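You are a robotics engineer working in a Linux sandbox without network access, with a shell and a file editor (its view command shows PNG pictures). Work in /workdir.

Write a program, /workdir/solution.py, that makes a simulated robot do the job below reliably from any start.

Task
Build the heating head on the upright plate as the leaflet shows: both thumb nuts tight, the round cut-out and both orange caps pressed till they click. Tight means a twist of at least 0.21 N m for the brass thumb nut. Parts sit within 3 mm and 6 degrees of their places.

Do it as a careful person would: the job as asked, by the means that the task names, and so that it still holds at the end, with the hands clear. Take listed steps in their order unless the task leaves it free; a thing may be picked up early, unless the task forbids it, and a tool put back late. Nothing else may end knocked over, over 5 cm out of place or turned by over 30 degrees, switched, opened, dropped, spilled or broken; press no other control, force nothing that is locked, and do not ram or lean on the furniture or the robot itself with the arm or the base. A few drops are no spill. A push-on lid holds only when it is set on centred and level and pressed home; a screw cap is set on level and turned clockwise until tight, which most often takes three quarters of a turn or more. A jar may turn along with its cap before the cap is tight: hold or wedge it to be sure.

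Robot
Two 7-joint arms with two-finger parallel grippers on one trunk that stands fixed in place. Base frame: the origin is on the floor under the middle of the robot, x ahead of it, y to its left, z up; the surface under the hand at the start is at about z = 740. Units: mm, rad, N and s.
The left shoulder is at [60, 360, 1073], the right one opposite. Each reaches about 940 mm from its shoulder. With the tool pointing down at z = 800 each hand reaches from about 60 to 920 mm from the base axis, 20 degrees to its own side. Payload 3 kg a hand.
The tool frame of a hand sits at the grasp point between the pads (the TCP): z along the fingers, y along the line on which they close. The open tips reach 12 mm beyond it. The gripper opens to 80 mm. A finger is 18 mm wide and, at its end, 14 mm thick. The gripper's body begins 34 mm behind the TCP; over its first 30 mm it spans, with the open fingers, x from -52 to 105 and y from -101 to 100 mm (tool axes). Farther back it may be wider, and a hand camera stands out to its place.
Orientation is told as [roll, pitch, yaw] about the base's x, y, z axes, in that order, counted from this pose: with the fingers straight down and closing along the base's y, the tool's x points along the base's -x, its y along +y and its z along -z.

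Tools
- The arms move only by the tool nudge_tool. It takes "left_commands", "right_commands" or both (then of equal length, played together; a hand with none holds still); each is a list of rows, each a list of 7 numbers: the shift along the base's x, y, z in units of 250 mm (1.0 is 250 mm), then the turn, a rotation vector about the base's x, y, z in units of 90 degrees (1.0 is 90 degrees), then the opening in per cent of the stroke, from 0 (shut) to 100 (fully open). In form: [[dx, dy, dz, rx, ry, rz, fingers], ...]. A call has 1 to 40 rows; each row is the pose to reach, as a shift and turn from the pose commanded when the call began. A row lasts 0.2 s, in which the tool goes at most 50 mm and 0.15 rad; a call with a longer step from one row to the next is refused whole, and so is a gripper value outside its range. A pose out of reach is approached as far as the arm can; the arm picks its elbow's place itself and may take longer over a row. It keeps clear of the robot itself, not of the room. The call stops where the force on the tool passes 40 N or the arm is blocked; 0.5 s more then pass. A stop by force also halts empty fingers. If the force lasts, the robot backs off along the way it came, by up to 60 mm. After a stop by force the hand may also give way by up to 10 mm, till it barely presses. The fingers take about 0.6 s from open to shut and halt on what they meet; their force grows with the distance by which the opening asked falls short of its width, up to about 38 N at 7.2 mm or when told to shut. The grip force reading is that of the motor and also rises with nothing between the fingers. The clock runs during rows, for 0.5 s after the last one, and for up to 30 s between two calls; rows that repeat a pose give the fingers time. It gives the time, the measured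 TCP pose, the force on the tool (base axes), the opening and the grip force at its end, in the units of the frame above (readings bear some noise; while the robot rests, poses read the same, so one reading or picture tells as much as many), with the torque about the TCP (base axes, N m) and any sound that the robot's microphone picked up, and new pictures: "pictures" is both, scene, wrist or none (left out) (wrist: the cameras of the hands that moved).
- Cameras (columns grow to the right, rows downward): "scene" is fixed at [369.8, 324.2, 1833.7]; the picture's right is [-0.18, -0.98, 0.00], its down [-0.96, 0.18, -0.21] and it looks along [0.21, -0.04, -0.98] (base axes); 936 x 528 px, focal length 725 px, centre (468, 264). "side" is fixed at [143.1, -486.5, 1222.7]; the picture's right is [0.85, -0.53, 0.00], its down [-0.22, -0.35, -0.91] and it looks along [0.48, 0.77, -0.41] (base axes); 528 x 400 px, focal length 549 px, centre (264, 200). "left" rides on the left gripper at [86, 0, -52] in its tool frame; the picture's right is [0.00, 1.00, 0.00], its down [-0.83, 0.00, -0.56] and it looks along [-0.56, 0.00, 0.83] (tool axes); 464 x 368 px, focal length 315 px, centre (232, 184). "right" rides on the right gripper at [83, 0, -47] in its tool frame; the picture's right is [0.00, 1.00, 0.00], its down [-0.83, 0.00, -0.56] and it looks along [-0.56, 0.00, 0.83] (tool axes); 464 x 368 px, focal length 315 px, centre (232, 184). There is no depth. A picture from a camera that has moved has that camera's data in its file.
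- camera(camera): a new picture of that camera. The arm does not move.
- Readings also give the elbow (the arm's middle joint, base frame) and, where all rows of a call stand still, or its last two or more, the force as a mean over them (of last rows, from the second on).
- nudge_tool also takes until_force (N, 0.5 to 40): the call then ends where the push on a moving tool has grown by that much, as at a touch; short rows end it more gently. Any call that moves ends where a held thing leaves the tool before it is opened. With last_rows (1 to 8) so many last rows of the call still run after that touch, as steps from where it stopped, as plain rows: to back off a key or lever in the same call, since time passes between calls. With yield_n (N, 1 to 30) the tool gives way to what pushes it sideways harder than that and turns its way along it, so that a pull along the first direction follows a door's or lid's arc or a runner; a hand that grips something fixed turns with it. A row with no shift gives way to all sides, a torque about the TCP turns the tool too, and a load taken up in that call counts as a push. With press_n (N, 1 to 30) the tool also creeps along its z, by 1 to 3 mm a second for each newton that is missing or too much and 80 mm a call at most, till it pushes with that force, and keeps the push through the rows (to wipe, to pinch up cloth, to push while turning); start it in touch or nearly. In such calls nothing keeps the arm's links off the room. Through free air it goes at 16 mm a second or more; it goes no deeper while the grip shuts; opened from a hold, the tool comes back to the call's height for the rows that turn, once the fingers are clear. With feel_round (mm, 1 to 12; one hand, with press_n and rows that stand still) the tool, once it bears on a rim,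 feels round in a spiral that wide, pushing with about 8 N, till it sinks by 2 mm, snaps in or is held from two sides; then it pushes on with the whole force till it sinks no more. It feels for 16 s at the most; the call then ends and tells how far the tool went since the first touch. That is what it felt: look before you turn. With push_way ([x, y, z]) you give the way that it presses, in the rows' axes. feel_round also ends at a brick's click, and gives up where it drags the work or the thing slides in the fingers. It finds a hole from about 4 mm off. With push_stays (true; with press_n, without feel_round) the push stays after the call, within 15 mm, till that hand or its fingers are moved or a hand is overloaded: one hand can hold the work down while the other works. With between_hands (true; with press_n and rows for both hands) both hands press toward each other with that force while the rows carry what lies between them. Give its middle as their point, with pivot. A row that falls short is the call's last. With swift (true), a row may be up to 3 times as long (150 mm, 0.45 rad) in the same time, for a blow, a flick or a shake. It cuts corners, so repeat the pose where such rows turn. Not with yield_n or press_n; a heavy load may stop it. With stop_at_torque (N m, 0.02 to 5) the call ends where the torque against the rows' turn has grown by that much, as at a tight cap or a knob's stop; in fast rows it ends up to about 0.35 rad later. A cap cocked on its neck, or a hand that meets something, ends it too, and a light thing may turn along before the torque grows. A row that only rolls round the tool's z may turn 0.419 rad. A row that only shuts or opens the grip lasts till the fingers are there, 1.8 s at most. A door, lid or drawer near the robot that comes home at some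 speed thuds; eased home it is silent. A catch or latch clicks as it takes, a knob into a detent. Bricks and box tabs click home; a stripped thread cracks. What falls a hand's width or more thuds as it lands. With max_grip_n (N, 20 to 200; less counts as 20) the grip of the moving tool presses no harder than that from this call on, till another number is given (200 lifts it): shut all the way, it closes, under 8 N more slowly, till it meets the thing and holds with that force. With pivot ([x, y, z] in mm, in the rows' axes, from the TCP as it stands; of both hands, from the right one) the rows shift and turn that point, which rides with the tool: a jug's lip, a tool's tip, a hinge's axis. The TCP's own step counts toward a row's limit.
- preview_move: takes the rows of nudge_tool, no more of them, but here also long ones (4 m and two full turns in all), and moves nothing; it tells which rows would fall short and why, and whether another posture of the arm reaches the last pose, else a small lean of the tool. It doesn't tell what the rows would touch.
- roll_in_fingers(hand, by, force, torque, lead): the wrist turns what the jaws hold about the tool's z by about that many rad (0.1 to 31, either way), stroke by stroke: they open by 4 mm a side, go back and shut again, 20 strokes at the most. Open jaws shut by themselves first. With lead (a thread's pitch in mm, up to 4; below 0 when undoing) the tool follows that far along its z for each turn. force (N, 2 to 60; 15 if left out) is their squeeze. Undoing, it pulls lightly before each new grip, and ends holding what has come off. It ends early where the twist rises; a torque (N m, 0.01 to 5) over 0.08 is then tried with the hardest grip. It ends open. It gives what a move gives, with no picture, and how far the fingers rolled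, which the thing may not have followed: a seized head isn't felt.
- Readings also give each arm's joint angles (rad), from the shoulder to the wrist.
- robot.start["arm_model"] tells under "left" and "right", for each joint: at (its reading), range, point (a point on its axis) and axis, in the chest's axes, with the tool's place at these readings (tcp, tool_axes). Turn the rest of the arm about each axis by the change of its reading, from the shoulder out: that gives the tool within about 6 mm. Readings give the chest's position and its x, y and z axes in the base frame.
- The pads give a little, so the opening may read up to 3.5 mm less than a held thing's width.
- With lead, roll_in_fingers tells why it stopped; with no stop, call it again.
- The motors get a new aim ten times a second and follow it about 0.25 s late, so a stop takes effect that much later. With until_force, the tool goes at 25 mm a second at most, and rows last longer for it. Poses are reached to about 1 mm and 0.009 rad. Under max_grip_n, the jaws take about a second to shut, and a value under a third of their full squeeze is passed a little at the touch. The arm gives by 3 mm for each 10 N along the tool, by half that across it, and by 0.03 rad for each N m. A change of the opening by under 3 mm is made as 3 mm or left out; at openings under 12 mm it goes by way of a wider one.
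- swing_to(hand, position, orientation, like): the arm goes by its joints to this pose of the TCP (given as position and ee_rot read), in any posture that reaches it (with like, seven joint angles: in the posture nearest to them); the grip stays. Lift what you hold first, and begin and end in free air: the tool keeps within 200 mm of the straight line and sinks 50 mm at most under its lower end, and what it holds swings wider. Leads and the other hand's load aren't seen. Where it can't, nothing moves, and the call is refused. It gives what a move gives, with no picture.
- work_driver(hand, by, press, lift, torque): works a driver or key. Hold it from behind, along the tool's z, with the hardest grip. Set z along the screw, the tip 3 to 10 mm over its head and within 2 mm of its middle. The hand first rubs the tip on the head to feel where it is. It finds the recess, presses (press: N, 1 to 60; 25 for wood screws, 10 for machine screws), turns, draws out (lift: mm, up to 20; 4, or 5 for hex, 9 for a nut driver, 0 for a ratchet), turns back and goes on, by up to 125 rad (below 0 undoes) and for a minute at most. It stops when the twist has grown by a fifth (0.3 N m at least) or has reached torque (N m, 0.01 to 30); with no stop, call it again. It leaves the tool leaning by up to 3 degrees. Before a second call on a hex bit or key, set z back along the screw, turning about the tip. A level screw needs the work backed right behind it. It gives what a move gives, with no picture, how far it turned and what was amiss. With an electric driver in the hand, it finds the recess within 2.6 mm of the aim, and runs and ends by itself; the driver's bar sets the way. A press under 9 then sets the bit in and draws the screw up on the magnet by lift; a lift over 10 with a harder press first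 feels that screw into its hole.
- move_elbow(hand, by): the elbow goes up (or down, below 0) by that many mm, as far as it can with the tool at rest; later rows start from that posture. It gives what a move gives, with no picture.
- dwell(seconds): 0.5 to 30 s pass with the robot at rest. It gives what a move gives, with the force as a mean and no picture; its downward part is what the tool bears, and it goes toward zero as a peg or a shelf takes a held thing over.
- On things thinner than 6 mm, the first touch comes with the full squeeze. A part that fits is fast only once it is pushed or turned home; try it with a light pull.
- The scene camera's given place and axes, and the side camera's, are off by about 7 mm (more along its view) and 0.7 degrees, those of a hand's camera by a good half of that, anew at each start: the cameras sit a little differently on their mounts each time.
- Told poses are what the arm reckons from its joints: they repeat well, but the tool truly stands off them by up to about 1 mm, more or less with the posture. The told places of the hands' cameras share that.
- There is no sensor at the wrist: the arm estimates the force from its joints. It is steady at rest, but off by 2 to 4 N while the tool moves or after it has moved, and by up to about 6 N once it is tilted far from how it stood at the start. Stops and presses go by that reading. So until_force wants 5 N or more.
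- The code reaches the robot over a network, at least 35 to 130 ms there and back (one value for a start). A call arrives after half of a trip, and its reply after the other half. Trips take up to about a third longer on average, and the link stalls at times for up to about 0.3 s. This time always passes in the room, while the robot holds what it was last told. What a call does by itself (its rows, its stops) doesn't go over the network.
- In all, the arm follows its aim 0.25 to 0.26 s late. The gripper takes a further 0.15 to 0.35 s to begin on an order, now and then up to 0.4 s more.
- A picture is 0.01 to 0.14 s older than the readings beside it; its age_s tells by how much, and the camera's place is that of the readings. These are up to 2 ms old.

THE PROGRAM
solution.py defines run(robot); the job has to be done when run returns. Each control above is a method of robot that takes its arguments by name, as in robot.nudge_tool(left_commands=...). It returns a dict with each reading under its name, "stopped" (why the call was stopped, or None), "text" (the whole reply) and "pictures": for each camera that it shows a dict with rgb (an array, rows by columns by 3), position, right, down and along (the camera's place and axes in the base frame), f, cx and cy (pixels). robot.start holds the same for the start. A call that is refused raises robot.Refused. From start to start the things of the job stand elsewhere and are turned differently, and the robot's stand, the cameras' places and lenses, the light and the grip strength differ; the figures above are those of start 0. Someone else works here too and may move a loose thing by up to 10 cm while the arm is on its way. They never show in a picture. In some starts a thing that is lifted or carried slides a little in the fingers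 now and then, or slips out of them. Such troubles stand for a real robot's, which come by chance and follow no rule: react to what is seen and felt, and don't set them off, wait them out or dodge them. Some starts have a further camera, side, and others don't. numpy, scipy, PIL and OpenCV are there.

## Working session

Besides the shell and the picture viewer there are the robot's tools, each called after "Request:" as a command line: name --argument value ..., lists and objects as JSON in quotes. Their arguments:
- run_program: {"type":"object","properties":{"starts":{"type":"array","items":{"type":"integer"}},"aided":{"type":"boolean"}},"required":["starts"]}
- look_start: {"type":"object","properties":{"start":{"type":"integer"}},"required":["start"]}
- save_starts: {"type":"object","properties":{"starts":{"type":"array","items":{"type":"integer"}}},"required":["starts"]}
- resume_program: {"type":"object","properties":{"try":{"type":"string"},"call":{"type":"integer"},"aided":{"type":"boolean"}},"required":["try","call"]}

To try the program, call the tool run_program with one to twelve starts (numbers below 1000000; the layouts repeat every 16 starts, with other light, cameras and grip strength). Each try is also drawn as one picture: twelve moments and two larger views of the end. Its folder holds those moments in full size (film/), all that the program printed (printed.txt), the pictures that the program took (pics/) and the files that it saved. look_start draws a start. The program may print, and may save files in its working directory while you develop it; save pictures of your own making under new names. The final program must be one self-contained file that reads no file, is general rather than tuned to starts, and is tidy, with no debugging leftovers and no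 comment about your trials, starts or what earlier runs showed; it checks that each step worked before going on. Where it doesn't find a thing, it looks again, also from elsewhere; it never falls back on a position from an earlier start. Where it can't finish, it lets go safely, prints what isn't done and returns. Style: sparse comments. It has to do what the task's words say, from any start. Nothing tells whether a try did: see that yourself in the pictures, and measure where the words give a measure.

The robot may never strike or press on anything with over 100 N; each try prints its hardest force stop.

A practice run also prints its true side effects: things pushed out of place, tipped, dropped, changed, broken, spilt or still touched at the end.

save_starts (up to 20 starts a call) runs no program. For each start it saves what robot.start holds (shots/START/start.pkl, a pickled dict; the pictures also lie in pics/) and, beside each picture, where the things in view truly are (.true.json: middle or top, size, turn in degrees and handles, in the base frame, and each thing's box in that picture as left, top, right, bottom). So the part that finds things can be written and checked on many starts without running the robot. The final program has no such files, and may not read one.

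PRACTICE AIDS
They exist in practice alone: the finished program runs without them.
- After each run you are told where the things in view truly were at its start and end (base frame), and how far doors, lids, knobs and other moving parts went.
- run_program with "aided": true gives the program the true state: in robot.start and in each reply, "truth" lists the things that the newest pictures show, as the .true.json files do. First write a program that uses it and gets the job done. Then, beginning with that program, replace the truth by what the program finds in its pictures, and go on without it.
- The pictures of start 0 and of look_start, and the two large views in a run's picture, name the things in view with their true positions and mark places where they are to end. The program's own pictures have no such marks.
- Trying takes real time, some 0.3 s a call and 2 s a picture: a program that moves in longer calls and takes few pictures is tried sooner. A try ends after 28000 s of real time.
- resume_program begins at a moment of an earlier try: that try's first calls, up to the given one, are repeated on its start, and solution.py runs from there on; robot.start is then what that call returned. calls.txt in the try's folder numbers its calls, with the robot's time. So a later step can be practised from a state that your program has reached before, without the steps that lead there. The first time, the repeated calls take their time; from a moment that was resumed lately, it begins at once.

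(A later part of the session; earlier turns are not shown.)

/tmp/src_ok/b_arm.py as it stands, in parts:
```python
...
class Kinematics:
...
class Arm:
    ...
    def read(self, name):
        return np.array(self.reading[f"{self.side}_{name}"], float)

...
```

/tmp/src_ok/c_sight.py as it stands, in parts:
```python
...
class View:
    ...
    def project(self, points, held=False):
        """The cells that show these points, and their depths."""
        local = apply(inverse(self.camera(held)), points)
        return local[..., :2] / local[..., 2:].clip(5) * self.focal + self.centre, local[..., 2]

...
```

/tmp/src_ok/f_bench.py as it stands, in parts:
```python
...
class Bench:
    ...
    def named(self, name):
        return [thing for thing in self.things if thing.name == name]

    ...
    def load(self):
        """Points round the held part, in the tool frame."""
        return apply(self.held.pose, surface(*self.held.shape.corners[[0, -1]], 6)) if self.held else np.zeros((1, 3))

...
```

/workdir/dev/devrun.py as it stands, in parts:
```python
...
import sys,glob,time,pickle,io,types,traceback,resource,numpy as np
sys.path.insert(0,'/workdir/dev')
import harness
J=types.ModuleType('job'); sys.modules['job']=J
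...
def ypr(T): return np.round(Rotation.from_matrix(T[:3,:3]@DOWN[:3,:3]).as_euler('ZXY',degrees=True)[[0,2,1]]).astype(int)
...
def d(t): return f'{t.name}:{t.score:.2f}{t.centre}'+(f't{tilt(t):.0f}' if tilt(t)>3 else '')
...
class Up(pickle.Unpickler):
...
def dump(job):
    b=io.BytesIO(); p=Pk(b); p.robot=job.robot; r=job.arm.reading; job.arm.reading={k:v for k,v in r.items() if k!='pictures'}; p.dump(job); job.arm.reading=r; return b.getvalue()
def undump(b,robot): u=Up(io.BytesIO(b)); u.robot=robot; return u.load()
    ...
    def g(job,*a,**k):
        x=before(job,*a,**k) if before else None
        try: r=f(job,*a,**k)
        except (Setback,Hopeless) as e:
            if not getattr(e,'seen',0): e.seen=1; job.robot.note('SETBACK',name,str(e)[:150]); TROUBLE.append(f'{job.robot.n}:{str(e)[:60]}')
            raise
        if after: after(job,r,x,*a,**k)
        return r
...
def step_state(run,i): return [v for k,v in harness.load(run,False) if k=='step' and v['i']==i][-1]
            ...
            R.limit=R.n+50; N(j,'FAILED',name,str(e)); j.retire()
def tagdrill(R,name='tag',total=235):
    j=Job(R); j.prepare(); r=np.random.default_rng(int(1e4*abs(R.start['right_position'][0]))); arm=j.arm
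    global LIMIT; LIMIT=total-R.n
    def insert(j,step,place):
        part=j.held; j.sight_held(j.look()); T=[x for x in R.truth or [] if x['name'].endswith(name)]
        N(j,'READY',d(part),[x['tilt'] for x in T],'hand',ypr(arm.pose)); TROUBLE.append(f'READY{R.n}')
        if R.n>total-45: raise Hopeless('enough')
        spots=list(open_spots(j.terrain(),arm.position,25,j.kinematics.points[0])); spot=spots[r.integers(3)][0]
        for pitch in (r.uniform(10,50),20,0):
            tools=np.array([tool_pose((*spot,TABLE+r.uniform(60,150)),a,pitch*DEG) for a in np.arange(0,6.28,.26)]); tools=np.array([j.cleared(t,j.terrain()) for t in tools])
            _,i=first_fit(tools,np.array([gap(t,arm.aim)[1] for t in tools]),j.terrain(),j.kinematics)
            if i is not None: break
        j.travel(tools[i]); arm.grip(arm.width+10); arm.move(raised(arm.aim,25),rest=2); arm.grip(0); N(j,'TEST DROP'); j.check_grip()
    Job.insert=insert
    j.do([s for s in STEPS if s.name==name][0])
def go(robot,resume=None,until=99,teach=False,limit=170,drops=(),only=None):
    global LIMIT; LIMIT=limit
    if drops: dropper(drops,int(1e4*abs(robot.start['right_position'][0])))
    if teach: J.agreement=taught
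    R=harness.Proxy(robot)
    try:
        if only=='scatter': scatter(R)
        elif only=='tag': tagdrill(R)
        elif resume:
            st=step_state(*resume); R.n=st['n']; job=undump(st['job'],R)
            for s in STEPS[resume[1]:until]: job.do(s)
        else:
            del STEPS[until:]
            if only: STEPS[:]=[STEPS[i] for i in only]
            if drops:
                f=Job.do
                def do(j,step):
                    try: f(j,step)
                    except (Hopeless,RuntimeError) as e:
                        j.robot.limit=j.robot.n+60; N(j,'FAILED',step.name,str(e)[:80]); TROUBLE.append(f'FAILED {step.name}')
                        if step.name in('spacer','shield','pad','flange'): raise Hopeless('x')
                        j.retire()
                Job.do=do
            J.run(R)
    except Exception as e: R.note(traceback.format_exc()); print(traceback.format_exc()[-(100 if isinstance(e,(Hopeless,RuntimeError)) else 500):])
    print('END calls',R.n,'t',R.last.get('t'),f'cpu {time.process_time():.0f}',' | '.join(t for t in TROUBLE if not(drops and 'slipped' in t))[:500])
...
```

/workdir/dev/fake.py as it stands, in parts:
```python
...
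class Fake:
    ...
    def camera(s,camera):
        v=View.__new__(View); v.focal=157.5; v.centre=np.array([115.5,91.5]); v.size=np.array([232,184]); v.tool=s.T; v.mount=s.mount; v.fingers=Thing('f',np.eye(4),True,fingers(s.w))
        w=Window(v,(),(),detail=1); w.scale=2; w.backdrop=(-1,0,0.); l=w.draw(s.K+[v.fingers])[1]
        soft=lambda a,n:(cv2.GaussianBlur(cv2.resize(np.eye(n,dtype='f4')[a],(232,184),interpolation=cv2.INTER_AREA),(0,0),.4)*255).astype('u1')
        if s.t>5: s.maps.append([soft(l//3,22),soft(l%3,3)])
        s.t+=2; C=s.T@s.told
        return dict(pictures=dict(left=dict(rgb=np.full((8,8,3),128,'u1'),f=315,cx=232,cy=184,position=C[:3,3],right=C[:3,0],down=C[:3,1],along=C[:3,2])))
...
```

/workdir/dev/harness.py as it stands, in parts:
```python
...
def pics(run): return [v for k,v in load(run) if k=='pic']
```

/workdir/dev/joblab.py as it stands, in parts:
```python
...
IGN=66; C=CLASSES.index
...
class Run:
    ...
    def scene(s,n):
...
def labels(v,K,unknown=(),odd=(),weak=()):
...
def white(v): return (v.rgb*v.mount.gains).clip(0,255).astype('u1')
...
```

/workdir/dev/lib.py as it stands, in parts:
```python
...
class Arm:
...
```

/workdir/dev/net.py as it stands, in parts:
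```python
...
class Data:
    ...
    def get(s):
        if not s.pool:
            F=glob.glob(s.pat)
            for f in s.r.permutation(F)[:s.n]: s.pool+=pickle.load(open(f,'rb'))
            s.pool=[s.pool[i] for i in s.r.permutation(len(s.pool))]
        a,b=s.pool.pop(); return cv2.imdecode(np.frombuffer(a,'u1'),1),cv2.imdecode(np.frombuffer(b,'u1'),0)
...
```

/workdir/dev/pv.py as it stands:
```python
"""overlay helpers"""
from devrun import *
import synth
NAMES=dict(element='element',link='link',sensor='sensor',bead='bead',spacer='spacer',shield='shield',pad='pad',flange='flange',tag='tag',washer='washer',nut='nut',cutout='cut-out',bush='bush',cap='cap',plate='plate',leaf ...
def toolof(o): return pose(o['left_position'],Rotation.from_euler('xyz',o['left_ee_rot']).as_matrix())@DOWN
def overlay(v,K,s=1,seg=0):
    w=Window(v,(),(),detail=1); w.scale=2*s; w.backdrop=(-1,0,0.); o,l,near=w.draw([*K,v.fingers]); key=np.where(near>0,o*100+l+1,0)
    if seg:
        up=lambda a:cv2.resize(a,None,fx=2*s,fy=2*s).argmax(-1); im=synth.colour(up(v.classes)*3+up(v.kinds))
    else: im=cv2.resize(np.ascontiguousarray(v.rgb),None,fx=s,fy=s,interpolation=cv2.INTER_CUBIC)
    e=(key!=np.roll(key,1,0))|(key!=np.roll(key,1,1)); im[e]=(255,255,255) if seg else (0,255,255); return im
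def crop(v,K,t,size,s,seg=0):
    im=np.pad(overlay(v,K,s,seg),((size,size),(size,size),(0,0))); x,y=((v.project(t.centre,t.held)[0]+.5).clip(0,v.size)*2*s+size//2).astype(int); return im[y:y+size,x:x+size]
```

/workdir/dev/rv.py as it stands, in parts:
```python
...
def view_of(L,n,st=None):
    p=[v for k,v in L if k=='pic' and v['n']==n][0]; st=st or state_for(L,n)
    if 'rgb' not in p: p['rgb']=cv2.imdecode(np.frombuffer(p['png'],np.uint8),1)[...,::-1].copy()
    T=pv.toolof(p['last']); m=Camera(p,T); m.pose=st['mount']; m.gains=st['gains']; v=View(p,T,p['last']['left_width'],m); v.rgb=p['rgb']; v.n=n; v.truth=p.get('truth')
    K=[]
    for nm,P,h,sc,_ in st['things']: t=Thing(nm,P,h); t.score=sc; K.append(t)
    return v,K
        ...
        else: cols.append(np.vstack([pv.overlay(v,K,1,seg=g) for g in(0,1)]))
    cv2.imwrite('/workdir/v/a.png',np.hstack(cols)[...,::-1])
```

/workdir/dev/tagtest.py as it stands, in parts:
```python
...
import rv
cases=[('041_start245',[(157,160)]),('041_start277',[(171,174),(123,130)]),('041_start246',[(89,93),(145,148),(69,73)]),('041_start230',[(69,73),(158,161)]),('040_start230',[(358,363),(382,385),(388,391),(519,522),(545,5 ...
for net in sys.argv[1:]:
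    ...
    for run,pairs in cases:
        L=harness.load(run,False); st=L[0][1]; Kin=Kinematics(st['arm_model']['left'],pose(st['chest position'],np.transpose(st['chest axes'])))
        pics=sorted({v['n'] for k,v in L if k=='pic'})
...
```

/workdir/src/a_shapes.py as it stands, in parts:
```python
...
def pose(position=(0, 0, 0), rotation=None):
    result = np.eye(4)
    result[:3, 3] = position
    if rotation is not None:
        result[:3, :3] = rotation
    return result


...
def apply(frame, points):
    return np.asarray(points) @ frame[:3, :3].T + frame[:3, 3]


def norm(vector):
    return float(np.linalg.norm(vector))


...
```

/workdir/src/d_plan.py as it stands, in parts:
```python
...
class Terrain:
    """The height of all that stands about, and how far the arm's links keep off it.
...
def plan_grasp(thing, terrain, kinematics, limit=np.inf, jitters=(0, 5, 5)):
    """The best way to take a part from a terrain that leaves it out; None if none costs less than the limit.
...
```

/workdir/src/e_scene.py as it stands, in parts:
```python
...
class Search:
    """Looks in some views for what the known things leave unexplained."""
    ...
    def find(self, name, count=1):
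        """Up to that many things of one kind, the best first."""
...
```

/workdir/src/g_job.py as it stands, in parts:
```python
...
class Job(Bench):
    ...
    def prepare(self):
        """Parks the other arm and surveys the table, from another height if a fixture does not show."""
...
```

```bash
cd /workdir/dev; cat > /tmp/t.py <<'E'
import sys; sys.path.insert(0,'/workdir/dev')
from devrun import *
import rv,pv
for run,ns in [('041_start246',(70,73)),('041_start245',(68,71))]:
    L=harness.load(run,False); pics=sorted({v['n'] for k,v in L if k=='pic'}); ns=sorted({min(pics,key=lambda p:abs(p-n)) for n in ns})
    st=L[0][1]; Kin=Kinematics(st['arm_model']['left'],pose(st['chest position'],np.transpose(st['chest axes'])))
    V=[rv.view_of(L,n) for n in ns]; K=[t for t in V[-1][1] if t.name!='tag']; V=[v for v,_ in V]
    t=Search(V,K).find('tag',1)[0]; print(run,ns,d(t))
    gc=J.grasp_candidates
    for lim in (40,35,32,29,26):
        def g2(thing,hold,firm,jitter):
            T,l,c=gc(thing,hold,firm,jitter); sk=np.arccos(np.abs(T[:,:3,1]@thing.pose[:3,1]).clip(0,1))/DEG; return T[sk<lim],l[sk<lim],c[sk<lim]
        J.grasp_candidates=g2; g=plan_grasp(t,Terrain(K),Kin); J.grasp_candidates=gc
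        print(lim,g and (ypr(g.tool),round(g.cost,1),g.opening,np.arccos(abs(g.tool[:3,1]@t.pose[:3,1]))/DEG,apply(inverse(t.pose),apply(g.tool,(0,0,TIP)))))
    cv2.imwrite(f'/workdir/v/{run[-3:]}.png',np.hstack([pv.crop(v,K+[t],t,400,3,seg=0) for v in V])[...,::-1])
import cv2; cv2.imwrite('/workdir/v/a.png',np.vstack([cv2.imread(f'/workdir/v/{n}.png') for n in (246,245)]))
E
python3 /tmp/t.py; grep -h -E "seize tag.*t[45][0-9]" -A14 ../runs/0[3][0-9]_start*/calls.log ../runs/040*/calls.log | grep -E "^# (seize|held)|g=0.0 .*d=\(0.0 0.0 0.0\)| d=\(0.0 0.0 0.0\) g=0.0" | cut -c1-140 | head -40
```

```text
041_start246 [70, 73] tag:0.77[553.2 264.  756.1]t49
40 (array([178,  -1, -10]), np.float64(16.2), np.float64(25.5), np.float64(38.35059713218212), array([-28.8,  -0.4,   2.5]))
35 (array([-3, -2, 14]), np.float64(18.4), np.float64(25.5), np.float64(34.6870058740093), array([-25.3,   1.3,   3.2]))
32 None
29 None
26 None
041_start245 [68, 71] tag:0.65[653.7 113.6 757. ]t49
40 (array([ 3,  1, 10]), np.float64(15.9), np.float64(25.5), np.float64(38.343987173216334), array([-28.8,  -0.6,   2.4]))
35 (array([ 5,  3, 14]), np.float64(18.1), np.float64(25.5), np.float64(34.884933073636766), array([-26.1,   1. ,   3.1]))
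32 (array([ 9,  1, 17]), np.float64(21.7), np.float64(19.5), np.float64(31.333244389851025), array([-26. ,   1.8,   3. ]))
29 None
26 None
# seize tag:1.06[552.1 263.3 755.7]t46 [-2, -5, 8] open 26 cost 15.9 firm False corr [0.12, -0.02, -0.03]
494 t=897 l 2r d=(0.0 0.0 0.0) g=0.0  -> (538.4 263.9 765.3) rot(0.131 -0.089 -0.040) F(0.0 0.4 0.1) w=15.2 tz=0.23 
# held 496 tag:1.03[-13.2  -1.3  10.6]t39 moved [-0.3  0.2 -0.1]r[-0.1  1.8  0.7]  err[ 0.4 -0.3 -1.4]
501 t=906 l 2r d=(0.0 0.0 0.0) g=0.0  -> (521.7 285.8 861.8) rot(0.131 -0.023 -0.031) F(-0.9 -1.0 -1.0) w=0.0 tz=0.21 
# seize tag:0.74[653.3 113.8 756.5]t50 [-178, 1, -10] open 26 cost 16.0 firm False corr [-0.17, -0.08, -0.15]
356 t=647 l 2r d=(0.0 0.0 0.0) g=0.0  -> (639.9 112.8 765.5) rot(-0.177 0.024 -3.112) F(2.2 -0.5 -1.4) w=14.9 tz=-0.04 
# held 358 tag:0.76[12.7  1.   9.3]t40 moved [-0.6 -0.1  0. ]r[0.5 0.9 0.5]  err[-0.6  0.3 -1.5]
# seize tag:0.77[552.8 262.9 756.2]t48 [-177, 0, -12] open 26 cost 16.5 firm False corr [-0.09, -0.09, -0.06]
372 t=670 l 2r d=(0.0 0.0 0.0) g=0.0  -> (539.3 261.1 766.5) rot(-0.211 0.003 -3.086) F(0.0 -3.9 0.6) w=9.3 tz=-0.21 
# held 374 tag:0.34[13.5  1.3 12.2]t36 moved [-0.   0.2  1.9]r[-0.  -1.5  0.2]  err[-1.7 -0.3 -4.2]
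```

View /workdir/v/a.png

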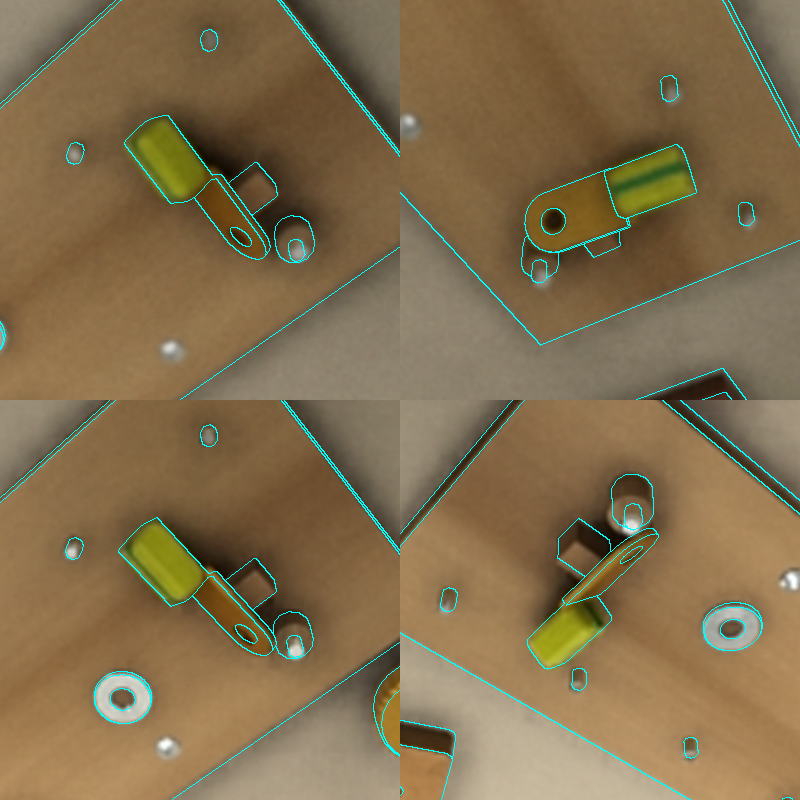

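```bash
cd /workdir/dev; cat joblab.py | head -60; grep -n "class Arm" -A28 ../src/b_arm.py; grep -n -E "^1(4[0-3]|5[0-6]) " ../runs/041_start230/calls.log | cut -c1-120; grep -n "class Proxy" -A40 harness.py | cut -c1-200 | head -60; tail -3 n8.log
```

```text
"""labels for the pictures of job runs: joblab.py show RUN n,n.. | gen RUN.."""
from devrun import *
import pv,rv,synth
from lib import sheet
IGN=66; C=CLASSES.index
BALL=lathe('bead',[(np.sin(a),-np.cos(a)) for a in np.linspace(0,np.pi,7)],count=12)
def ball(c,r): return Thing('x',shift(*c),False,Mesh(BALL.triangles*r,IGN))
def short(x): return [k for k,v in pv.NAMES.items() if x['name'].endswith(v)][0]
def tl(P): return angle_between(P[:3,2],Z)/DEG
def tilt_off(name,P,x):
    a=tl(P); return min(abs(a-x['tilt']),abs(180-a-x['tilt'])) if name in EITHER_WAY_UP else abs(a-x['tilt'])
def mk(n,P,h=False,sc=0): t=Thing(n,P,h); t.score=sc; return t
EXTRA=('nut','cap','cutout')
class Run:
    def __init__(s,run):
        s.L=harness.load(run,False); s.S=[v for k,v in s.L if k=='state']; s.pics={v['n']:v for k,v in s.L if k=='pic' and v['side']=='left'}
        seen={}
        for st in s.S:
            for n,P,h,sc,hd in st['things']:
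                if n in HOLDS and not hd: seen[P.tobytes()]=(mk(n,P,h,sc),st['n'])
        s.pool=list(seen.values()); f=f'/workdir/runs/{run}/extra.pkl'
        if os.path.exists(f): s.pool+=[(mk(n,P,False,1.5),0) for n,P,sc in pickle.load(open(f,'rb'))]
    def scene(s,n):
        st=rv.state_for(s.L,n); v,K=rv.view_of(s.L,n,st); s.pics[n].pop('rgb'); heads=[t for t,x in zip(K,st['things']) if x[4]]
        fix=[t for t in K if t.name not in HOLDS and t not in heads]; plate=heads[0]; head=[plate]; loose=[]; held=None; U=[]; used=[]
        def seat(name,c):
            for sp in STEPS:
                if sp.name==name:
                    t=Thing(name,plate.pose@pose(sp.seat)); t.place=pose(sp.seat)
                    if norm(t.centre-c)<(3.2 if name!='tag' else 6): return t
        holding=[t for t in K if t.held]
        for x in v.truth or []:
            name,c=short(x),np.array(x['centre']); t=seat(name,c); used.append((name,c))
            if t and x['tilt']%180<8 or t and name in EITHER_WAY_UP and x['tilt']>172:
                if name=='sensor': t.place=t.place@turn(Z,x['yaw']*DEG-heading(plate.pose[:3,0]))
                own=[h for h in heads if h.name==name and norm(h.centre-c)<3]
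                if own and name=='tag': t.place=inverse(plate.pose)@own[0].pose
                head.append(t); continue
            if norm(c-v.tool[:3,3])<(70 if name in LARGE else 35) and c[2]>TABLE+20 and holding and holding[0].name==name:
                cand=[holding[0]]+[t for t,m in s.pool if t.held and t.name==name and abs(m-n)<25]
                e=[norm(apply(v.tool,t.centre)-c)+.15*tilt_off(name,v.tool@t.pose,x)+.3*(i>0) for i,t in enumerate(cand)]
                if min(e)<3.0: held=mk(name,cand[np.argmin(e)].pose,True); continue
            else:
                if name=='washer' and 30<x['tilt']<70 and abs(c[2]-754)<2:
                    b=[t for t in K if t.name=='board']; pts=b[0].mesh.triangles.reshape(-1,3); pts=pts[(pts[:,2]>755)&(np.linalg.norm((pts-c)[:,:2],axis=1)<22)]
                    if len(pts):
                        P=pose(c+(0,0,.3))@turn(Z,heading(c-pts.mean(0)))@turn(Y,x['tilt']*DEG)@shift(z=-.9); loose.append(mk(name,P)); continue
                cand=[t for t,m in s.pool if not t.held and t.name==name and norm(t.centre-c)<2.6 and tilt_off(name,t.pose,x)<8]
                if cand: b=max(cand,key=lambda t:t.score-.1*norm(t.centre-c)); loose.append(mk(name,b.pose)); continue
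                if x['tilt']<3 and name not in LARGE+('tag',): loose.append(mk(name,pose(c-MESHES[name].corners.mean(0)))); continue
            U.append(ball(c,norm(np.ptp(MESHES[name].corners,axis=0))/2+3))
        odd=[]
        for name in EXTRA:
            w=lambda t:apply(v.tool,t.centre) if t.held else t.centre
            c=[t for t in K if t.name==name and not any(norm(w(t)-p)<(9 if m==name else 6) for m,p in used) and (t.held or t in heads or t.centre[2]<775 and t.score>.5 and t.centre[0]>295 and t.centre[1]>-150)]
            if not c: odd.append(name); continue
            t=max(c,key=lambda t:t.score+2*t.held+(t in heads))
            if t.held: held=t
            elif t in heads: t.place=inverse(plate.pose)@t.pose; q=seat(name,t.centre); head.append(q or t)
            else:
69:class Arm:
70-    def __init__(self, robot, side):
71-        self.robot, self.side, self.reading = robot, side, robot.start
72-        self.opening, self.aim, self.sounds = self.width, self.pose, ""
73-
74-    def read(self, name):
75-        return np.array(self.reading[f"{self.side}_{name}"], float)
76-
77-    @property
78-    def pose(self):
79-        return pose(self.read("position"), Rotation.from_euler("xyz", self.read("ee_rot")).as_matrix()) @ DOWN
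80-
81-    @property
82-    def position(self):
83-        return self.read("position")
84-
85-    @property
86-    def width(self):
87-        return float(self.read("width"))
88-
89-    @property
90-    def force(self):
91-        return self.read("wrist_force")
92-
93-    @property
94-    def joints(self):
95-        return self.read("joint angles")
96-
97-    def swing(self, tool, joints):
155:140 t=326 l 12r d=(5.4 1.3 0.0) g=0.0  -> (498.1 294.0 894.9) rot(-0.002 0.091 -3.142) F(-0.6 -0.9 0.3) w=0.0 tz=0.0
156:141 t=327 l 2r d=(-0.1 0.1 -0.0) g=0.0  -> (498.1 294.0 894.9) rot(-0.002 0.091 -3.138) F(-0.6 -0.9 0.3) w=0.0 tz=0.
157:142 camera left
159:143 t=331 l 5r d=(-7.3 -7.1 -6.2) g=56.0  -> (490.4 287.2 888.5) rot(0.002 -0.171 2.970) F(0.7 -0.5 0.4) w=56.3 tz=0
167:150 camera left
170:151 t=344 l 16r d=(-44.2 -34.0 107.2) g=0.0  -> (446.9 253.1 894.0) rot(0.005 -0.173 -1.838) F(0.5 -1.9 0.7) w=45.0 
171:152 t=346 l 5r d=(-0.2 0.0 -121.7) g=0.0  -> (445.9 253.3 771.9) rot(0.000 -0.175 -1.831) F(-0.2 -1.8 1.3) w=45.0 tz
172:153 t=348 l 8r d=(0.0 -0.0 -15.7) g=0.0 until_force=6 -> (446.0 253.5 756.3) rot(0.000 -0.177 -1.831) F(0.7 -2.0 1.0
173:154 t=349 l 2r d=(0.0 0.0 0.0) g=55.0  -> (446.0 253.5 756.2) rot(0.000 -0.177 -1.831) F(0.6 -2.0 1.0) w=55.0 tz=0.0
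174:155 t=351 l 5r d=(0.0 0.0 45.0) g=55.0  -> (445.5 253.6 801.5) rot(0.000 -0.177 -1.831) F(0.7 -0.2 0.4) w=55.0 tz=0.
175:156 t=354 l 10r d=(-6.2 -29.3 93.3) g=55.0  -> (440.0 224.0 894.6) rot(0.005 0.348 -1.740) F(-0.5 -1.6 0.5) w=55.0 t
3:class Proxy:
4-    def __init__(s,robot,echo=False):
5-        s._r=robot; s.limit=1e9; s.truth=None; s.start=robot.start; s.Refused=robot.Refused; s.n=0; s.echo=echo; s.f=open('calls.log','w'); s.pk=open('log.pk','wb'); s.last=robot.start; s.t0=time.ti
6-        s.put(('start',{k:v for k,v in robot.start.items() if k!='pictures'}))
7-    def put(s,x): pickle.dump(x,s.pk); s.pk.flush()
8-    def note(s,*a):
9-        line=' '.join(str(np.round(x,2).tolist()) if isinstance(x,(np.ndarray,float,np.floating)) else str(x) for x in a)
10-        s.f.write('# '+line+'\n'); s.f.flush()
11-        if s.echo: print('#',line)
12-    def __getattr__(s,name):
13-        fn=getattr(s._r,name)
14-        def call(**kw):
15-            s.n+=1
16-            if s.n>s.limit: raise RuntimeError('too many calls in this step')
17-            try: o=fn(**kw)
18-            except s.Refused as e: s.note('REFUSED',name,str(e)[:300]); raise
19-            if name=='camera':
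20-                for k,p in o['pictures'].items():
21-                    q={a:b for a,b in p.items() if a!='rgb'}; q['png']=cv2.imencode('.png',p['rgb'][...,::-1])[1].tobytes(); s.truth=p['truth']=o.get('truth'); p['n']=s.n; q.update(truth=s.truth,n=
22-                line=f'{s.n} camera {kw.get("camera")}'
23-            else:
24-                side='right' if 'right_commands' in kw or kw.get('hand')=='right' else 'left'; rows=kw.get(side+'_commands')
25-                if 'left_position' in o: s.last=o
26-                R=lambda k,d=1:' '.join(f'{x:.{d}f}' for x in np.atleast_1d(o.get(side+'_'+k,0)))
27-                opt=' '.join(f'{k}={np.round(v,2).tolist() if not isinstance(v,str) else v}' for k,v in kw.items() if not k.endswith('commands') and k not in('hand','like'))
28-                d=f'{len(rows)}r d=({" ".join(f"{x*250:.1f}" for x in rows[-1][:3])}) g={rows[-1][6]*.8:.1f}' if rows else name
29-                extra=' | '.join(l for l in o['text'].split('\n') if l and not l.startswith(('t:','left_','right_','chest','left joints','right joints','truth','stops so')))
30-                line=f'{s.n} t={o.get("t",0):.0f} {side[0]} {d} {opt} -> ({R("position")}) rot({R("ee_rot",3)}) F({R("wrist_force")}) w={R("width")} tz={np.atleast_1d(o.get(side+"_wrist_torque",0))
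31-                s.put(('call',dict(n=s.n,name=name,kw=kw,o={a:b for a,b in o.items() if a not in('pictures',)})))
32-            s.f.write(line+'\n'); s.f.flush()
33-            if s.echo: print(line)
34-            return o
35-        return call
36-def load(run,pictures=True):
37-    import glob
38-    f=open(glob.glob(f'/workdir/runs/{run}*/log.pk')[0],'rb'); out=[]
39-    while True:
40-        try: k,v=pickle.load(f)
41-        except Exception: return out
42-        if k=='pic' and pictures: v['rgb']=cv2.imdecode(np.frombuffer(v.pop('png'),np.uint8),1)[...,::-1].copy()
43-        out.append((k,v))
0.67 step 23768 syn/real [[0.166, 0.0773], [0.0933, 0.0561]]
0.83 step 30979 syn/real [[0.1465, 0.0738], [0.0793, 0.0477]]
end 37375 [[0.1356, 0.0682], [0.0697, 0.0449]]
```

```bash
cd /workdir/dev; sed -n 60,120p joblab.py | cut -c1-260; python3 - <<'E'
s=open('devrun.py').read()
s=s.replace("def tagdrill(R,name='tag',total=235):\n    j=Job(R); j.prepare();","def tagdrill(R,name='tag',total=235,resume=None):\n    if resume:\n        j=undump(step_state(resume[0],10)['job'],R); R.n=resume[1]; total=R.n+(resume[3] if len(resume)>3 else 75); j.arm=Arm(R,'left'); t=j.named('tag')[0]; t.pose=pose(resume[2]-t.centre)@t.pose\n    else: j=Job(R); j.prepare()\n    if 1:")
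s=s.replace("elif only=='tag': tagdrill(R)","elif only=='tag': tagdrill(R,resume=resume)")
open('devrun.py','w').write(s)
E
grep -n "def tagdrill" -A6 devrun.py | cut -c1-200; cp weights_n8.txt weights.txt; ./mk "only='tag',resume=('041_start230',155,(445,250,747))"
```

```text
            else:
                loose.append(t)
                if t.score<.65: odd.append(name)
        others=fix+loose+[held]*bool(held)
        whole=Thing('head',plate.pose,shape=join([p.shape.at(p.place) for p in head])); fit([whole],windows_on([whole],[v],others,detail=2),(1,1,.7,.004,.015,.015),(3,2,1.2),play=.05)
        for p in head: p.pose=whole.pose@p.place
        K=others+head; weak=[]
        for t in K:
            W=windows_on([t],[v],K,detail=2)
            if not W: continue
            t.score,area=agreement(t,W)
            if area<8 or t in loose and t.name in('element','spacer','bush') and tl(t.pose)>30: continue
            if t is not plate:
                spread=(.5,.5,.3,.012,.012,.15 if t.name in('tag','sensor') else .01) if t in head else (.4,.3,.6,.01,.02,.01) if t.held else (.7,.7,.5,.01,.01,.01)
                P=t.pose; fit([t],W,spread,(2,1.5,1.2),play=.05); sc=agreement(t,W)[0]
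                if sc<t.score-.01: t.pose=P
                else: t.score=sc
            if t.score<.45 and t.name in HOLDS: weak.append(t)
        for t in list(weak):
            if t.name in EXTRA and t in loose and t.score<.2 and not any(m==t.name and norm(t.centre-p)<4 for m,p in used): K.remove(t); weak.remove(t); U.append(ball(t.centre,20)); odd.append(t.name)
        return v,K,U,odd,weak
def labels(v,K,unknown=(),odd=(),weak=()):
    w=Window(v,(),(),detail=1); w.scale=4; w.backdrop=(-1,0,0.)
    o,l,near=w.draw([*K,v.fingers]); l=np.where(near>0,l,0).astype('u1')
    P=cv2.resize(v.classes,None,fx=4,fy=4,interpolation=cv2.INTER_LINEAR); best=P.argmax(-1); fg=P[...,0]<128
    u,r=np.meshgrid((np.arange(l.shape[1])+.5)/4-.5,(np.arange(l.shape[0])+.5)/4-.5); cam=v.camera()
    ray=np.dstack([(u-v.centre[0])/v.focal,(r-v.centre[1])/v.focal,np.ones_like(u)])@cam[:3,:3].T
    G=cam[:3,3]+ray*((TABLE-cam[2,3])/np.minimum(ray[...,2],-1e-3))[...,None]
    D=lambda m,k:cv2.dilate(m.astype('u1'),cv2.getStructuringElement(cv2.MORPH_ELLIPSE,(2*k+1,2*k+1)))>0
    free=near==0; other=free&(G[...,1]<-60)&~D(l>2,6); onT=(G[...,0]>290)&(G[...,0]<1000)&(G[...,1]>-750)
    out=l.copy(); keep=np.isin(best,[C('wood'),C('leaflet'),C('base')])
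    out[other&fg&onT]=np.where(keep,best*3,C('clutter')*3)[other&fg&onT]
    wood=other&(best==C('wood')); out[other&D(wood,3)&D(~wood,3)]=IGN; out[other&(best==C('leaflet'))]=IGN
    out[other&~onT&fg]=IGN; out[other&(np.abs(P[...,0]-128.)<70)]=IGN
    out[free&D(l//3==C('leaflet'),4)]=IGN
    lf=[t for t in K if t.name=='leaflet']; U=list(unknown)+[Thing('x',t.pose,False,Mesh(prism(rectangle(165,175)+(160,0),0,3,'bead').triangles,IGN)+Mesh(prism(rectangle(90,175)+(220,0),0,230,'bead').triangles,IGN)) for t in lf]
    if U:
        _,_,n2=w.draw(U); out[(n2>near)&((l//3!=C('leaflet'))|(n2>near*1.3))&(~free|~other|fg)]=IGN
        _,_,n3=w.draw(list(unknown)); out[n3>near]=IGN
    for n in odd: out[D((P[...,C(n)]>60)&~D((l>5)&(l//3!=C('wood'))&(l//3!=C('base')),3)&(G[...,0]>290)&(G[...,1]<950),12)]=IGN
    for t in weak:
        m=o==K.index(t); out[D(m,2)&D(~m,2)]=IGN
    return out
def paint(l): return np.where((l==IGN)[...,None],np.array([0,90,90],'u1'),synth.colour(np.where(l==IGN,0,l)))
def white(v): return (v.rgb*v.mount.gains).clip(0,255).astype('u1')
RARE=np.array([0,.02,.03,.06,.7,.03,.3,1,1,.8,2,.2,.12,.12,1.2,2,.7,1.5,2,1,.02,.12,0])
def crops(v,lab,r,n):
    im=white(v); cl=np.minimum(lab[2::4,2::4]//3,22); cnt=np.bincount(cl.ravel(),minlength=23); p=(RARE/np.sqrt(cnt+16))[cl]
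    err=(1-np.take_along_axis(v.classes,np.minimum(cl,21)[...,None],-1)[...,0]/255)*(cl<22); err=cv2.erode(err,np.ones((2,2)))**2
    e=err*(RARE[cl]+RARE[v.classes.argmax(-1)]+.03); p=(p/(p.sum()+1e-9)+e/(e.sum()+30)).ravel()+1e-9; out=[]
    for i in r.choice(len(p),n,p=p/p.sum()):
        y,x=(np.array(divmod(i,cl.shape[1]))*2+r.normal(0,18,2)-72).astype(int).clip(0,(368-144,464-144))
        out.append((cv2.imencode('.jpg',im[y:y+144,x:x+144],[cv2.IMWRITE_JPEG_QUALITY,98,cv2.IMWRITE_JPEG_SAMPLING_FACTOR,cv2.IMWRITE_JPEG_SAMPLING_FACTOR_444])[1].tobytes(),cv2.imencode('.png',lab[2*y:2*y+288,2*x:2*x+288])[1].tobytes()))
    return out
if __name__=='__main__':
    if sys.argv[1]=='show':
        R=Run(sys.argv[2]); cols=[]
        for n in eval(sys.argv[3]+','):
            v,K,U,odd,weak=R.scene(n); print(n,len(U),odd,[d(t) for t in weak]); lab=labels(v,K,U,odd,weak); cols.append(np.vstack([pv.overlay(v,K,1),paint(lab)[::2,::2]]))
        cv2.imwrite('/workdir/v/a.png',np.hstack(cols)[...,::-1])
    else:
115:def tagdrill(R,name='tag',total=235,resume=None):
116-    if resume:
117-        j=undump(step_state(resume[0],10)['job'],R); R.n=resume[1]; total=R.n+(resume[3] if len(resume)>3 else 75); j.arm=Arm(R,'left'); t=j.named('tag')[0]; t.pose=pose(resume[2]-t.centre)@t.pose
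118-    else: j=Job(R); j.prepare()
119-    if 1: r=np.random.default_rng(int(1e4*abs(R.start['right_position'][0]))); arm=j.arm
120-    global LIMIT; LIMIT=total-R.n
121-    def insert(j,step,place):
```

```bash
cd /workdir/dev; sed -n 120,140p joblab.py | cut -c1-260; ls -la ../data | tail -12; cat /tmp/train.sh; grep -n "real" net.py | cut -c1-240
```

```text
    else:
        r=np.random.default_rng(1)
        for run in sys.argv[2:]:
            R=Run(run); A=[]; last=R.S[-1]['n']; dull=0
            for n,p in R.pics.items():
                if n<4 or n>last or not p.get('truth'): continue
                v,K,U,odd,weak=R.scene(n); close=min(norm(v.camera()[:3,3]-(apply(v.tool,t.centre) if t.held else t.centre)) for t in K if t.name in HOLDS)<190
                A+=crops(v,labels(v,K,U,odd,weak),r,12 if close else 7)
            A=[A[i] for i in r.permutation(len(A))]
            for f in glob.glob(f'/workdir/data/real_j{run}_*.pkl'): os.remove(f)
            k=max(1,round(len(A)/400))
            for i in range(k): pickle.dump(A[i::k],open(f'/workdir/data/real_j{run}_{i}.pkl','wb'))
            print(run,len(A),f'{time.process_time():.0f}s',flush=True)
-rw-r--r--  1 agent agent 11347556 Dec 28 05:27 syn_23_2.pkl
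-rw-r--r--  1 agent agent 11302371 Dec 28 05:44 syn_23_20.pkl
-rw-r--r--  1 agent agent 11320269 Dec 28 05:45 syn_23_21.pkl
-rw-r--r--  1 agent agent 11387677 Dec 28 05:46 syn_23_22.pkl
-rw-r--r--  1 agent agent 11102675 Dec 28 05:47 syn_23_23.pkl
-rw-r--r--  1 agent agent 11373704 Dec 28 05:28 syn_23_3.pkl
-rw-r--r--  1 agent agent 11434250 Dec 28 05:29 syn_23_4.pkl
-rw-r--r--  1 agent agent 11292602 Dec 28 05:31 syn_23_5.pkl
-rw-r--r--  1 agent agent 11535011 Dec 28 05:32 syn_23_6.pkl
-rw-r--r--  1 agent agent 11328258 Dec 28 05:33 syn_23_7.pkl
-rw-r--r--  1 agent agent 11204536 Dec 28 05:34 syn_23_8.pkl
-rw-r--r--  1 agent agent 11334783 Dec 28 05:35 syn_23_9.pkl
while kill -0 10241 2>/dev/null; do sleep 5; done
cd /workdir/dev; python3 net.py "out='n6.pkl',minutes=50,lr=.002,start='n5a.pkl',realp=.5"
75:def augment(im,r,real=False):
77:    if r.random()<(.25 if real else .7): x=cv2.GaussianBlur(x,(0,0),r.uniform(.3,1.0 if real else 1.45))
78:    if r.random()<(.1 if real else .35): x=cv2.addWeighted(x,1+(k:=r.uniform(.2,1)),cv2.GaussianBlur(x,(0,0),r.uniform(.7,1.5)),-k,0)
79:    k=.7 if real else 1; sat=1+r.normal(0,.08*k); M=(np.eye(3)*sat+(1-sat)/3)*np.exp(r.normal(0,.012,3)+r.normal(0,.015)*np.array([1,0,-1])+r.normal(0,.10*k))
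83:    x+=n*f4(r.uniform(0,1)**1.5*(3 if real else 5.5)); return x.clip(0,255)
94:def example(im,lab,r,n,real=False):
95:    x=augment(im,r,real); a,b=r.integers(0,im.shape[0]-n+1,2); x=x[a:a+n,b:b+n]; lab=lab[2*a:2*(a+n),2*b:2*(b+n)]
114:def train(out,minutes,lr,start=None,realp=0.,seed=0,batch=6,n=112,wd=.02):
117:    r=np.random.default_rng([seed,child]); D=Data('/workdir/data/syn_*.pkl',r); DR=Data('/workdir/data/real_*.pkl',r,12); t0=time.time(); step=0; acc=np.zeros((2,3)); last=t0; one=np.ones(NC,f4)
120:            real=r.random()<realp; x,c,k,w=example(*(DR if real else D).get(),r,n,real)
123:            if j<3 and not child: acc[int(real)]+=((w@(c*np.log((c+1e-9)/(p+1e-9)))).sum()/len(w),(w@(k*np.log((k+1e-9)/(q*ks+1e-9)))).sum()/len(w),1)
145:            last=time.time(); print(f'{fr:.2f} step {step} syn/real',np.round(acc[:,:2]/(acc[:,2:]+1e-9),4).tolist(),flush=True); acc[:]=0; save()
```

Request:
resume_program --try "041_start230" --call 155 --aided true

```text
start 230: the program ran to its end; ended at 418 s after 40 calls; force stops 0; side effects: hh earth is still touched; picture: runs/042_start230/film.png
truly, at the start (base frame, mm): hairpin heating element middle [582.0, 675.0, 804.0], turned -90.0 degrees; brass heat sensor middle [510.0, 578.0, 763.0], turned -166.0 degrees; red thermal link middle [470.0, 552.0, 758.0], turned -129.0 degrees; blue ceramic bead middle [636.0, 591.0, 746.0], turned 65.0 degrees; steel spacer middle [382.0, 215.0, 749.0], turned -137.0 degrees; white ceramic bush middle [524.0, 653.0, 775.0], turned -90.0 degrees; blue ceramic bead middle [688.0, 501.0, 746.0], turned 135.0 degrees; steel spacer middle [463.0, 159.0, 749.0], turned -81.0 degrees; white ceramic bush middle [524.0, 613.0, 775.0],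 turned -90.0 degrees; steel heat shield middle [641.0, 892.0, 746.0], turned 99.0 degrees; brown insulating pad middle [407.0, 403.0, 745.0], turned -12.0 degrees; black flange middle [727.0, 289.0, 746.0], turned 108.0 degrees; yellow earth tag middle [552.0, 263.0, 757.0], turned -96.0 degrees; steel washer middle [546.0, 187.0, 749.0], turned -115.0 degrees; brass thumb nut middle [632.0, 106.0, 747.0], turned 81.0 degrees; orange terminal cap middle [745.0, 689.0, 746.0], turned -85.0 degrees
truly, at the end (base frame, mm): hairpin heating element middle [582.0, 675.0, 804.0], turned -90.0 degrees; brass heat sensor middle [510.0, 578.0, 763.0], turned -166.0 degrees; red thermal link middle [470.0, 552.0, 758.0], turned -129.0 degrees; blue ceramic bead middle [636.0, 591.0, 746.0], turned 65.0 degrees; steel spacer middle [382.0, 215.0, 749.0], turned -137.0 degrees; white ceramic bush middle [524.0, 653.0, 775.0], turned -90.0 degrees; blue ceramic bead middle [688.0, 501.0, 746.0], turned 135.0 degrees; steel spacer middle [463.0, 159.0, 749.0], turned -81.0 degrees; white ceramic bush middle [524.0, 613.0, 775.0], turned -90.0 degrees; steel heat shield middle [641.0, 892.0, 746.0], turned 99.0 degrees; brown insulating pad middle [407.0, 403.0, 745.0], turned -12.0 degrees; black flange middle [727.0, 289.0, 746.0], turned 108.0 degrees; yellow earth tag middle [448.0, 254.0, 775.0], turned 59.0 degrees; steel washer middle [546.0, 187.0, 749.0], turned -115.0 degrees; brass thumb nut middle [632.0, 106.0, 747.0], turned 81.0 degrees; orange terminal cap middle [745.0, 689.0, 746.0], turned -85.0 degrees
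tal-45: raise Hopeless('enough')
                     ^^^^^^^^^^^^^^^^^^^^^^^^
job.Hopeless: enough

END calls 195 t 417.7 cpu 12 READY195 | 195:enough
```

```bash
cd /workdir/dev; grep -E "^#|g=0.0 .*d=\(0.0 0.0 0.0\)| d=\(0.0 0.0 0.0\)" ../runs/042_start230/calls.log | cut -c1-170; ls ../data/real_j04* 2>/dev/null | head -3; ls ../data/real_* | wc -l; sed -n 100,113p net.py | cut -c1-220
```

```text
# === STEP 10 tag call 155 cpu 1 mem 106
# review [158, 161] - tag:0.63[445. 250. 747.]t50 + tag:0.44[444.5 250.1 746. ]t102 err[-0.5  0.1 -1. ]
# review [164, 167] - tag:0.44[444.5 250.1 746. ]t102 + tag:0.62[444.6 250.  746.3]t101 err[-0.4 -0.  -0.7] sensor:0.49[563.8 -12.1 754.4]t118 sensor:0.40[ 516.9 -165.   
# seize tag:0.62[444.7 250.1 746.2]t102 [-104, 40, 0] open 56 cost 12.1 firm True corr [0.14, 0.15, -0.03]
173 t=382 l 2r d=(0.0 0.0 0.0) g=0.0  -> (445.4 250.7 755.9) rot(-0.003 0.696 -1.827) F(0.3 -1.3 -0.7) w=45.0 tz=0.19 
# held 175 tag:0.77[-5.6  0.1  6.6]t66 moved [ 1.1  0.1 -0.3]r[-0.2  3.5  0.2]  err[0.5 0.3 0.4]
# SET DOWN tag:0.77[-5.6  0.1  6.6]t66 True
179 t=394 l 2r d=(0.0 0.0 0.0) g=55.0  -> (449.3 256.8 755.8) rot(0.003 -0.539 -2.098) F(-2.2 -1.8 2.4) w=55.0 tz=0.47 
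# review [183, 186] - tag:1.00[445.3 249.7 752.9]t35 + tag:0.80[448.4 253.8 744.9] err[ 0.4 -0.2 -0.1]
# seize tag:0.80[448.3 253.8 744.7] [-30, 0, 0] open 26 cost 0.8 firm True corr [-0.16, -0.06, -0.29]
192 t=416 l 2r d=(0.0 0.0 0.0) g=0.0  -> (460.7 247.2 753.3) rot(-0.003 -0.005 -0.524) F(-0.1 -1.0 0.5) w=14.6 tz=-0.03 
# held 194 tag:0.89[14.1  0.2  8.9] moved [0.  0.2 0.4]r[-0.1  0.3  0.4]  err[-0.3  0.3 -0.6]
# held 195 tag:0.89[14.1  0.2  8.9] moved [0. 0. 0.]r[-0.  0. -0.]  err[-0.3  0.3 -0.6]
# READY tag:0.89[14.1  0.2  8.9] [0] hand [-30, 0, 0]
# SETBACK do enough
# Traceback (most recent call last):
285
    w=cv2.dilate((c@CW).reshape(n//2,n//2),np.ones((3,3),'u1')).ravel()*(c[:,NC]==0)
    return features(x),c[:,:NC],k[:,:3],w
def ns(G):
    A=G/(np.linalg.norm(G)+1e-12); t=A.shape[0]>A.shape[1]
    if t: A=A.T
    for _ in range(5): B=A@A.T; A=3.4445*A+(-4.775*B+2.0315*B@B)@A
    return A.T if t else A
def quant(W,step):
    s=np.maximum(np.sqrt((W**2).mean())*step,1e-6); return np.round(W/s).clip(-127,127)*s
def shared(P):
    import mmap
    out={}
    for k,v in P.items(): out[k]=np.frombuffer(mmap.mmap(-1,v.nbytes),f4).reshape(v.shape); out[k][:]=v
    return out
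```

```bash
cd /workdir/dev; cat > tagdata.py <<'E'
from joblab import *
r=np.random.default_rng(1); A=[]
for run in sys.argv[2:]:
    R=Run(run); last=R.S[-1]['n']; k=0
    for n,p in R.pics.items():
        x=[x for x in p.get('truth') or [] if x['name'].endswith('tag')]
        if n<4 or n>last or not x or not 30<x[0]['tilt']<150: continue
        v=rv.view_of(R.L,n)[0]; c=np.array(x[0]['centre']); u=v.project(c)[0]
        if norm(v.camera()[:3,3]-c)>330 or (np.abs(u-v.centre)>v.centre-5).any() or x[0]['tilt']<70 and r.random()<.6: continue
        v,K,U,odd,weak=R.scene(n); t=[t for t in K if t.name=='tag']
        if not t: continue
        lab=labels(v,K,U,odd,[w for w in weak if w.name!='tag']); im=white(v); k+=1
        if (lab//3==C('tag')).sum()<60: continue
        for _ in range(4):
            y,x=(u[::-1]*2+r.normal(0,14,2)-72).astype(int).clip(0,(368-144,464-144))
            A.append((cv2.imencode('.jpg',im[y:y+144,x:x+144],[cv2.IMWRITE_JPEG_QUALITY,98,cv2.IMWRITE_JPEG_SAMPLING_FACTOR,cv2.IMWRITE_JPEG_SAMPLING_FACTOR_444])[1].tobytes(),cv2.imencode('.png',lab[2*y:2*y+288,2*x:2*x+288])[1].tobytes()))
    print(run,k,len(A),flush=True)
pickle.dump(A,open(f'/workdir/data/tagside_{sys.argv[1]}.pkl','wb'))
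E
(python3 tagdata.py a 041_start230 042_start230 041_start245 > /tmp/a.log 2>&1 & python3 tagdata.py b 041_start246 040_start230 > /tmp/b.log 2>&1; wait); cat /tmp/a.log /tmp/b.log; grep -n "class Data" -A10 net.py | cut -c1-240; python3 - <<'E'
from joblab import *
A=pickle.load(open('/workdir/data/tagside_a.pkl','rb'))+pickle.load(open('/workdir/data/tagside_b.pkl','rb')); r=np.random.default_rng(0); T=[]
for i in r.choice(len(A),24,replace=False):
    im=cv2.imdecode(np.frombuffer(A[i][0],'u1'),1); l=cv2.imdecode(np.frombuffer(A[i][1],'u1'),0); im=cv2.resize(im,None,fx=2,fy=2)
    m=(l//3==C('tag')).astype('u1'); e=m-cv2.erode(m,np.ones((3,3))); im[e>0]=(255,0,255); im[l==IGN]//=2; T.append(im[44:-44,44:-44])
cv2.imwrite('/workdir/v/a.png',np.vstack([np.hstack(T[i:i+6]) for i in range(0,24,6)])[...,::-1])
E
```

```text
041_start230 22 88
042_start230 6 112
041_start245 1 116
041_start246 27 108
040_start230 2 116
85:class Data:
86-    def __init__(s,pattern,r,n=6): s.pat,s.r,s.n,s.pool=pattern,r,n,[]
87-    def get(s):
88-        if not s.pool:
89-            F=glob.glob(s.pat)
90-            for f in s.r.permutation(F)[:s.n]: s.pool+=pickle.load(open(f,'rb'))
91-            s.pool=[s.pool[i] for i in s.r.permutation(len(s.pool))]
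92-        a,b=s.pool.pop(); return cv2.imdecode(np.frombuffer(a,'u1'),1),cv2.imdecode(np.frombuffer(b,'u1'),0)
93-CELL={}
94-def example(im,lab,r,n,real=False):
95-    x=augment(im,r,real); a,b=r.integers(0,im.shape[0]-n+1,2); x=x[a:a+n,b:b+n]; lab=lab[2*a:2*(a+n),2*b:2*(b+n)]
```

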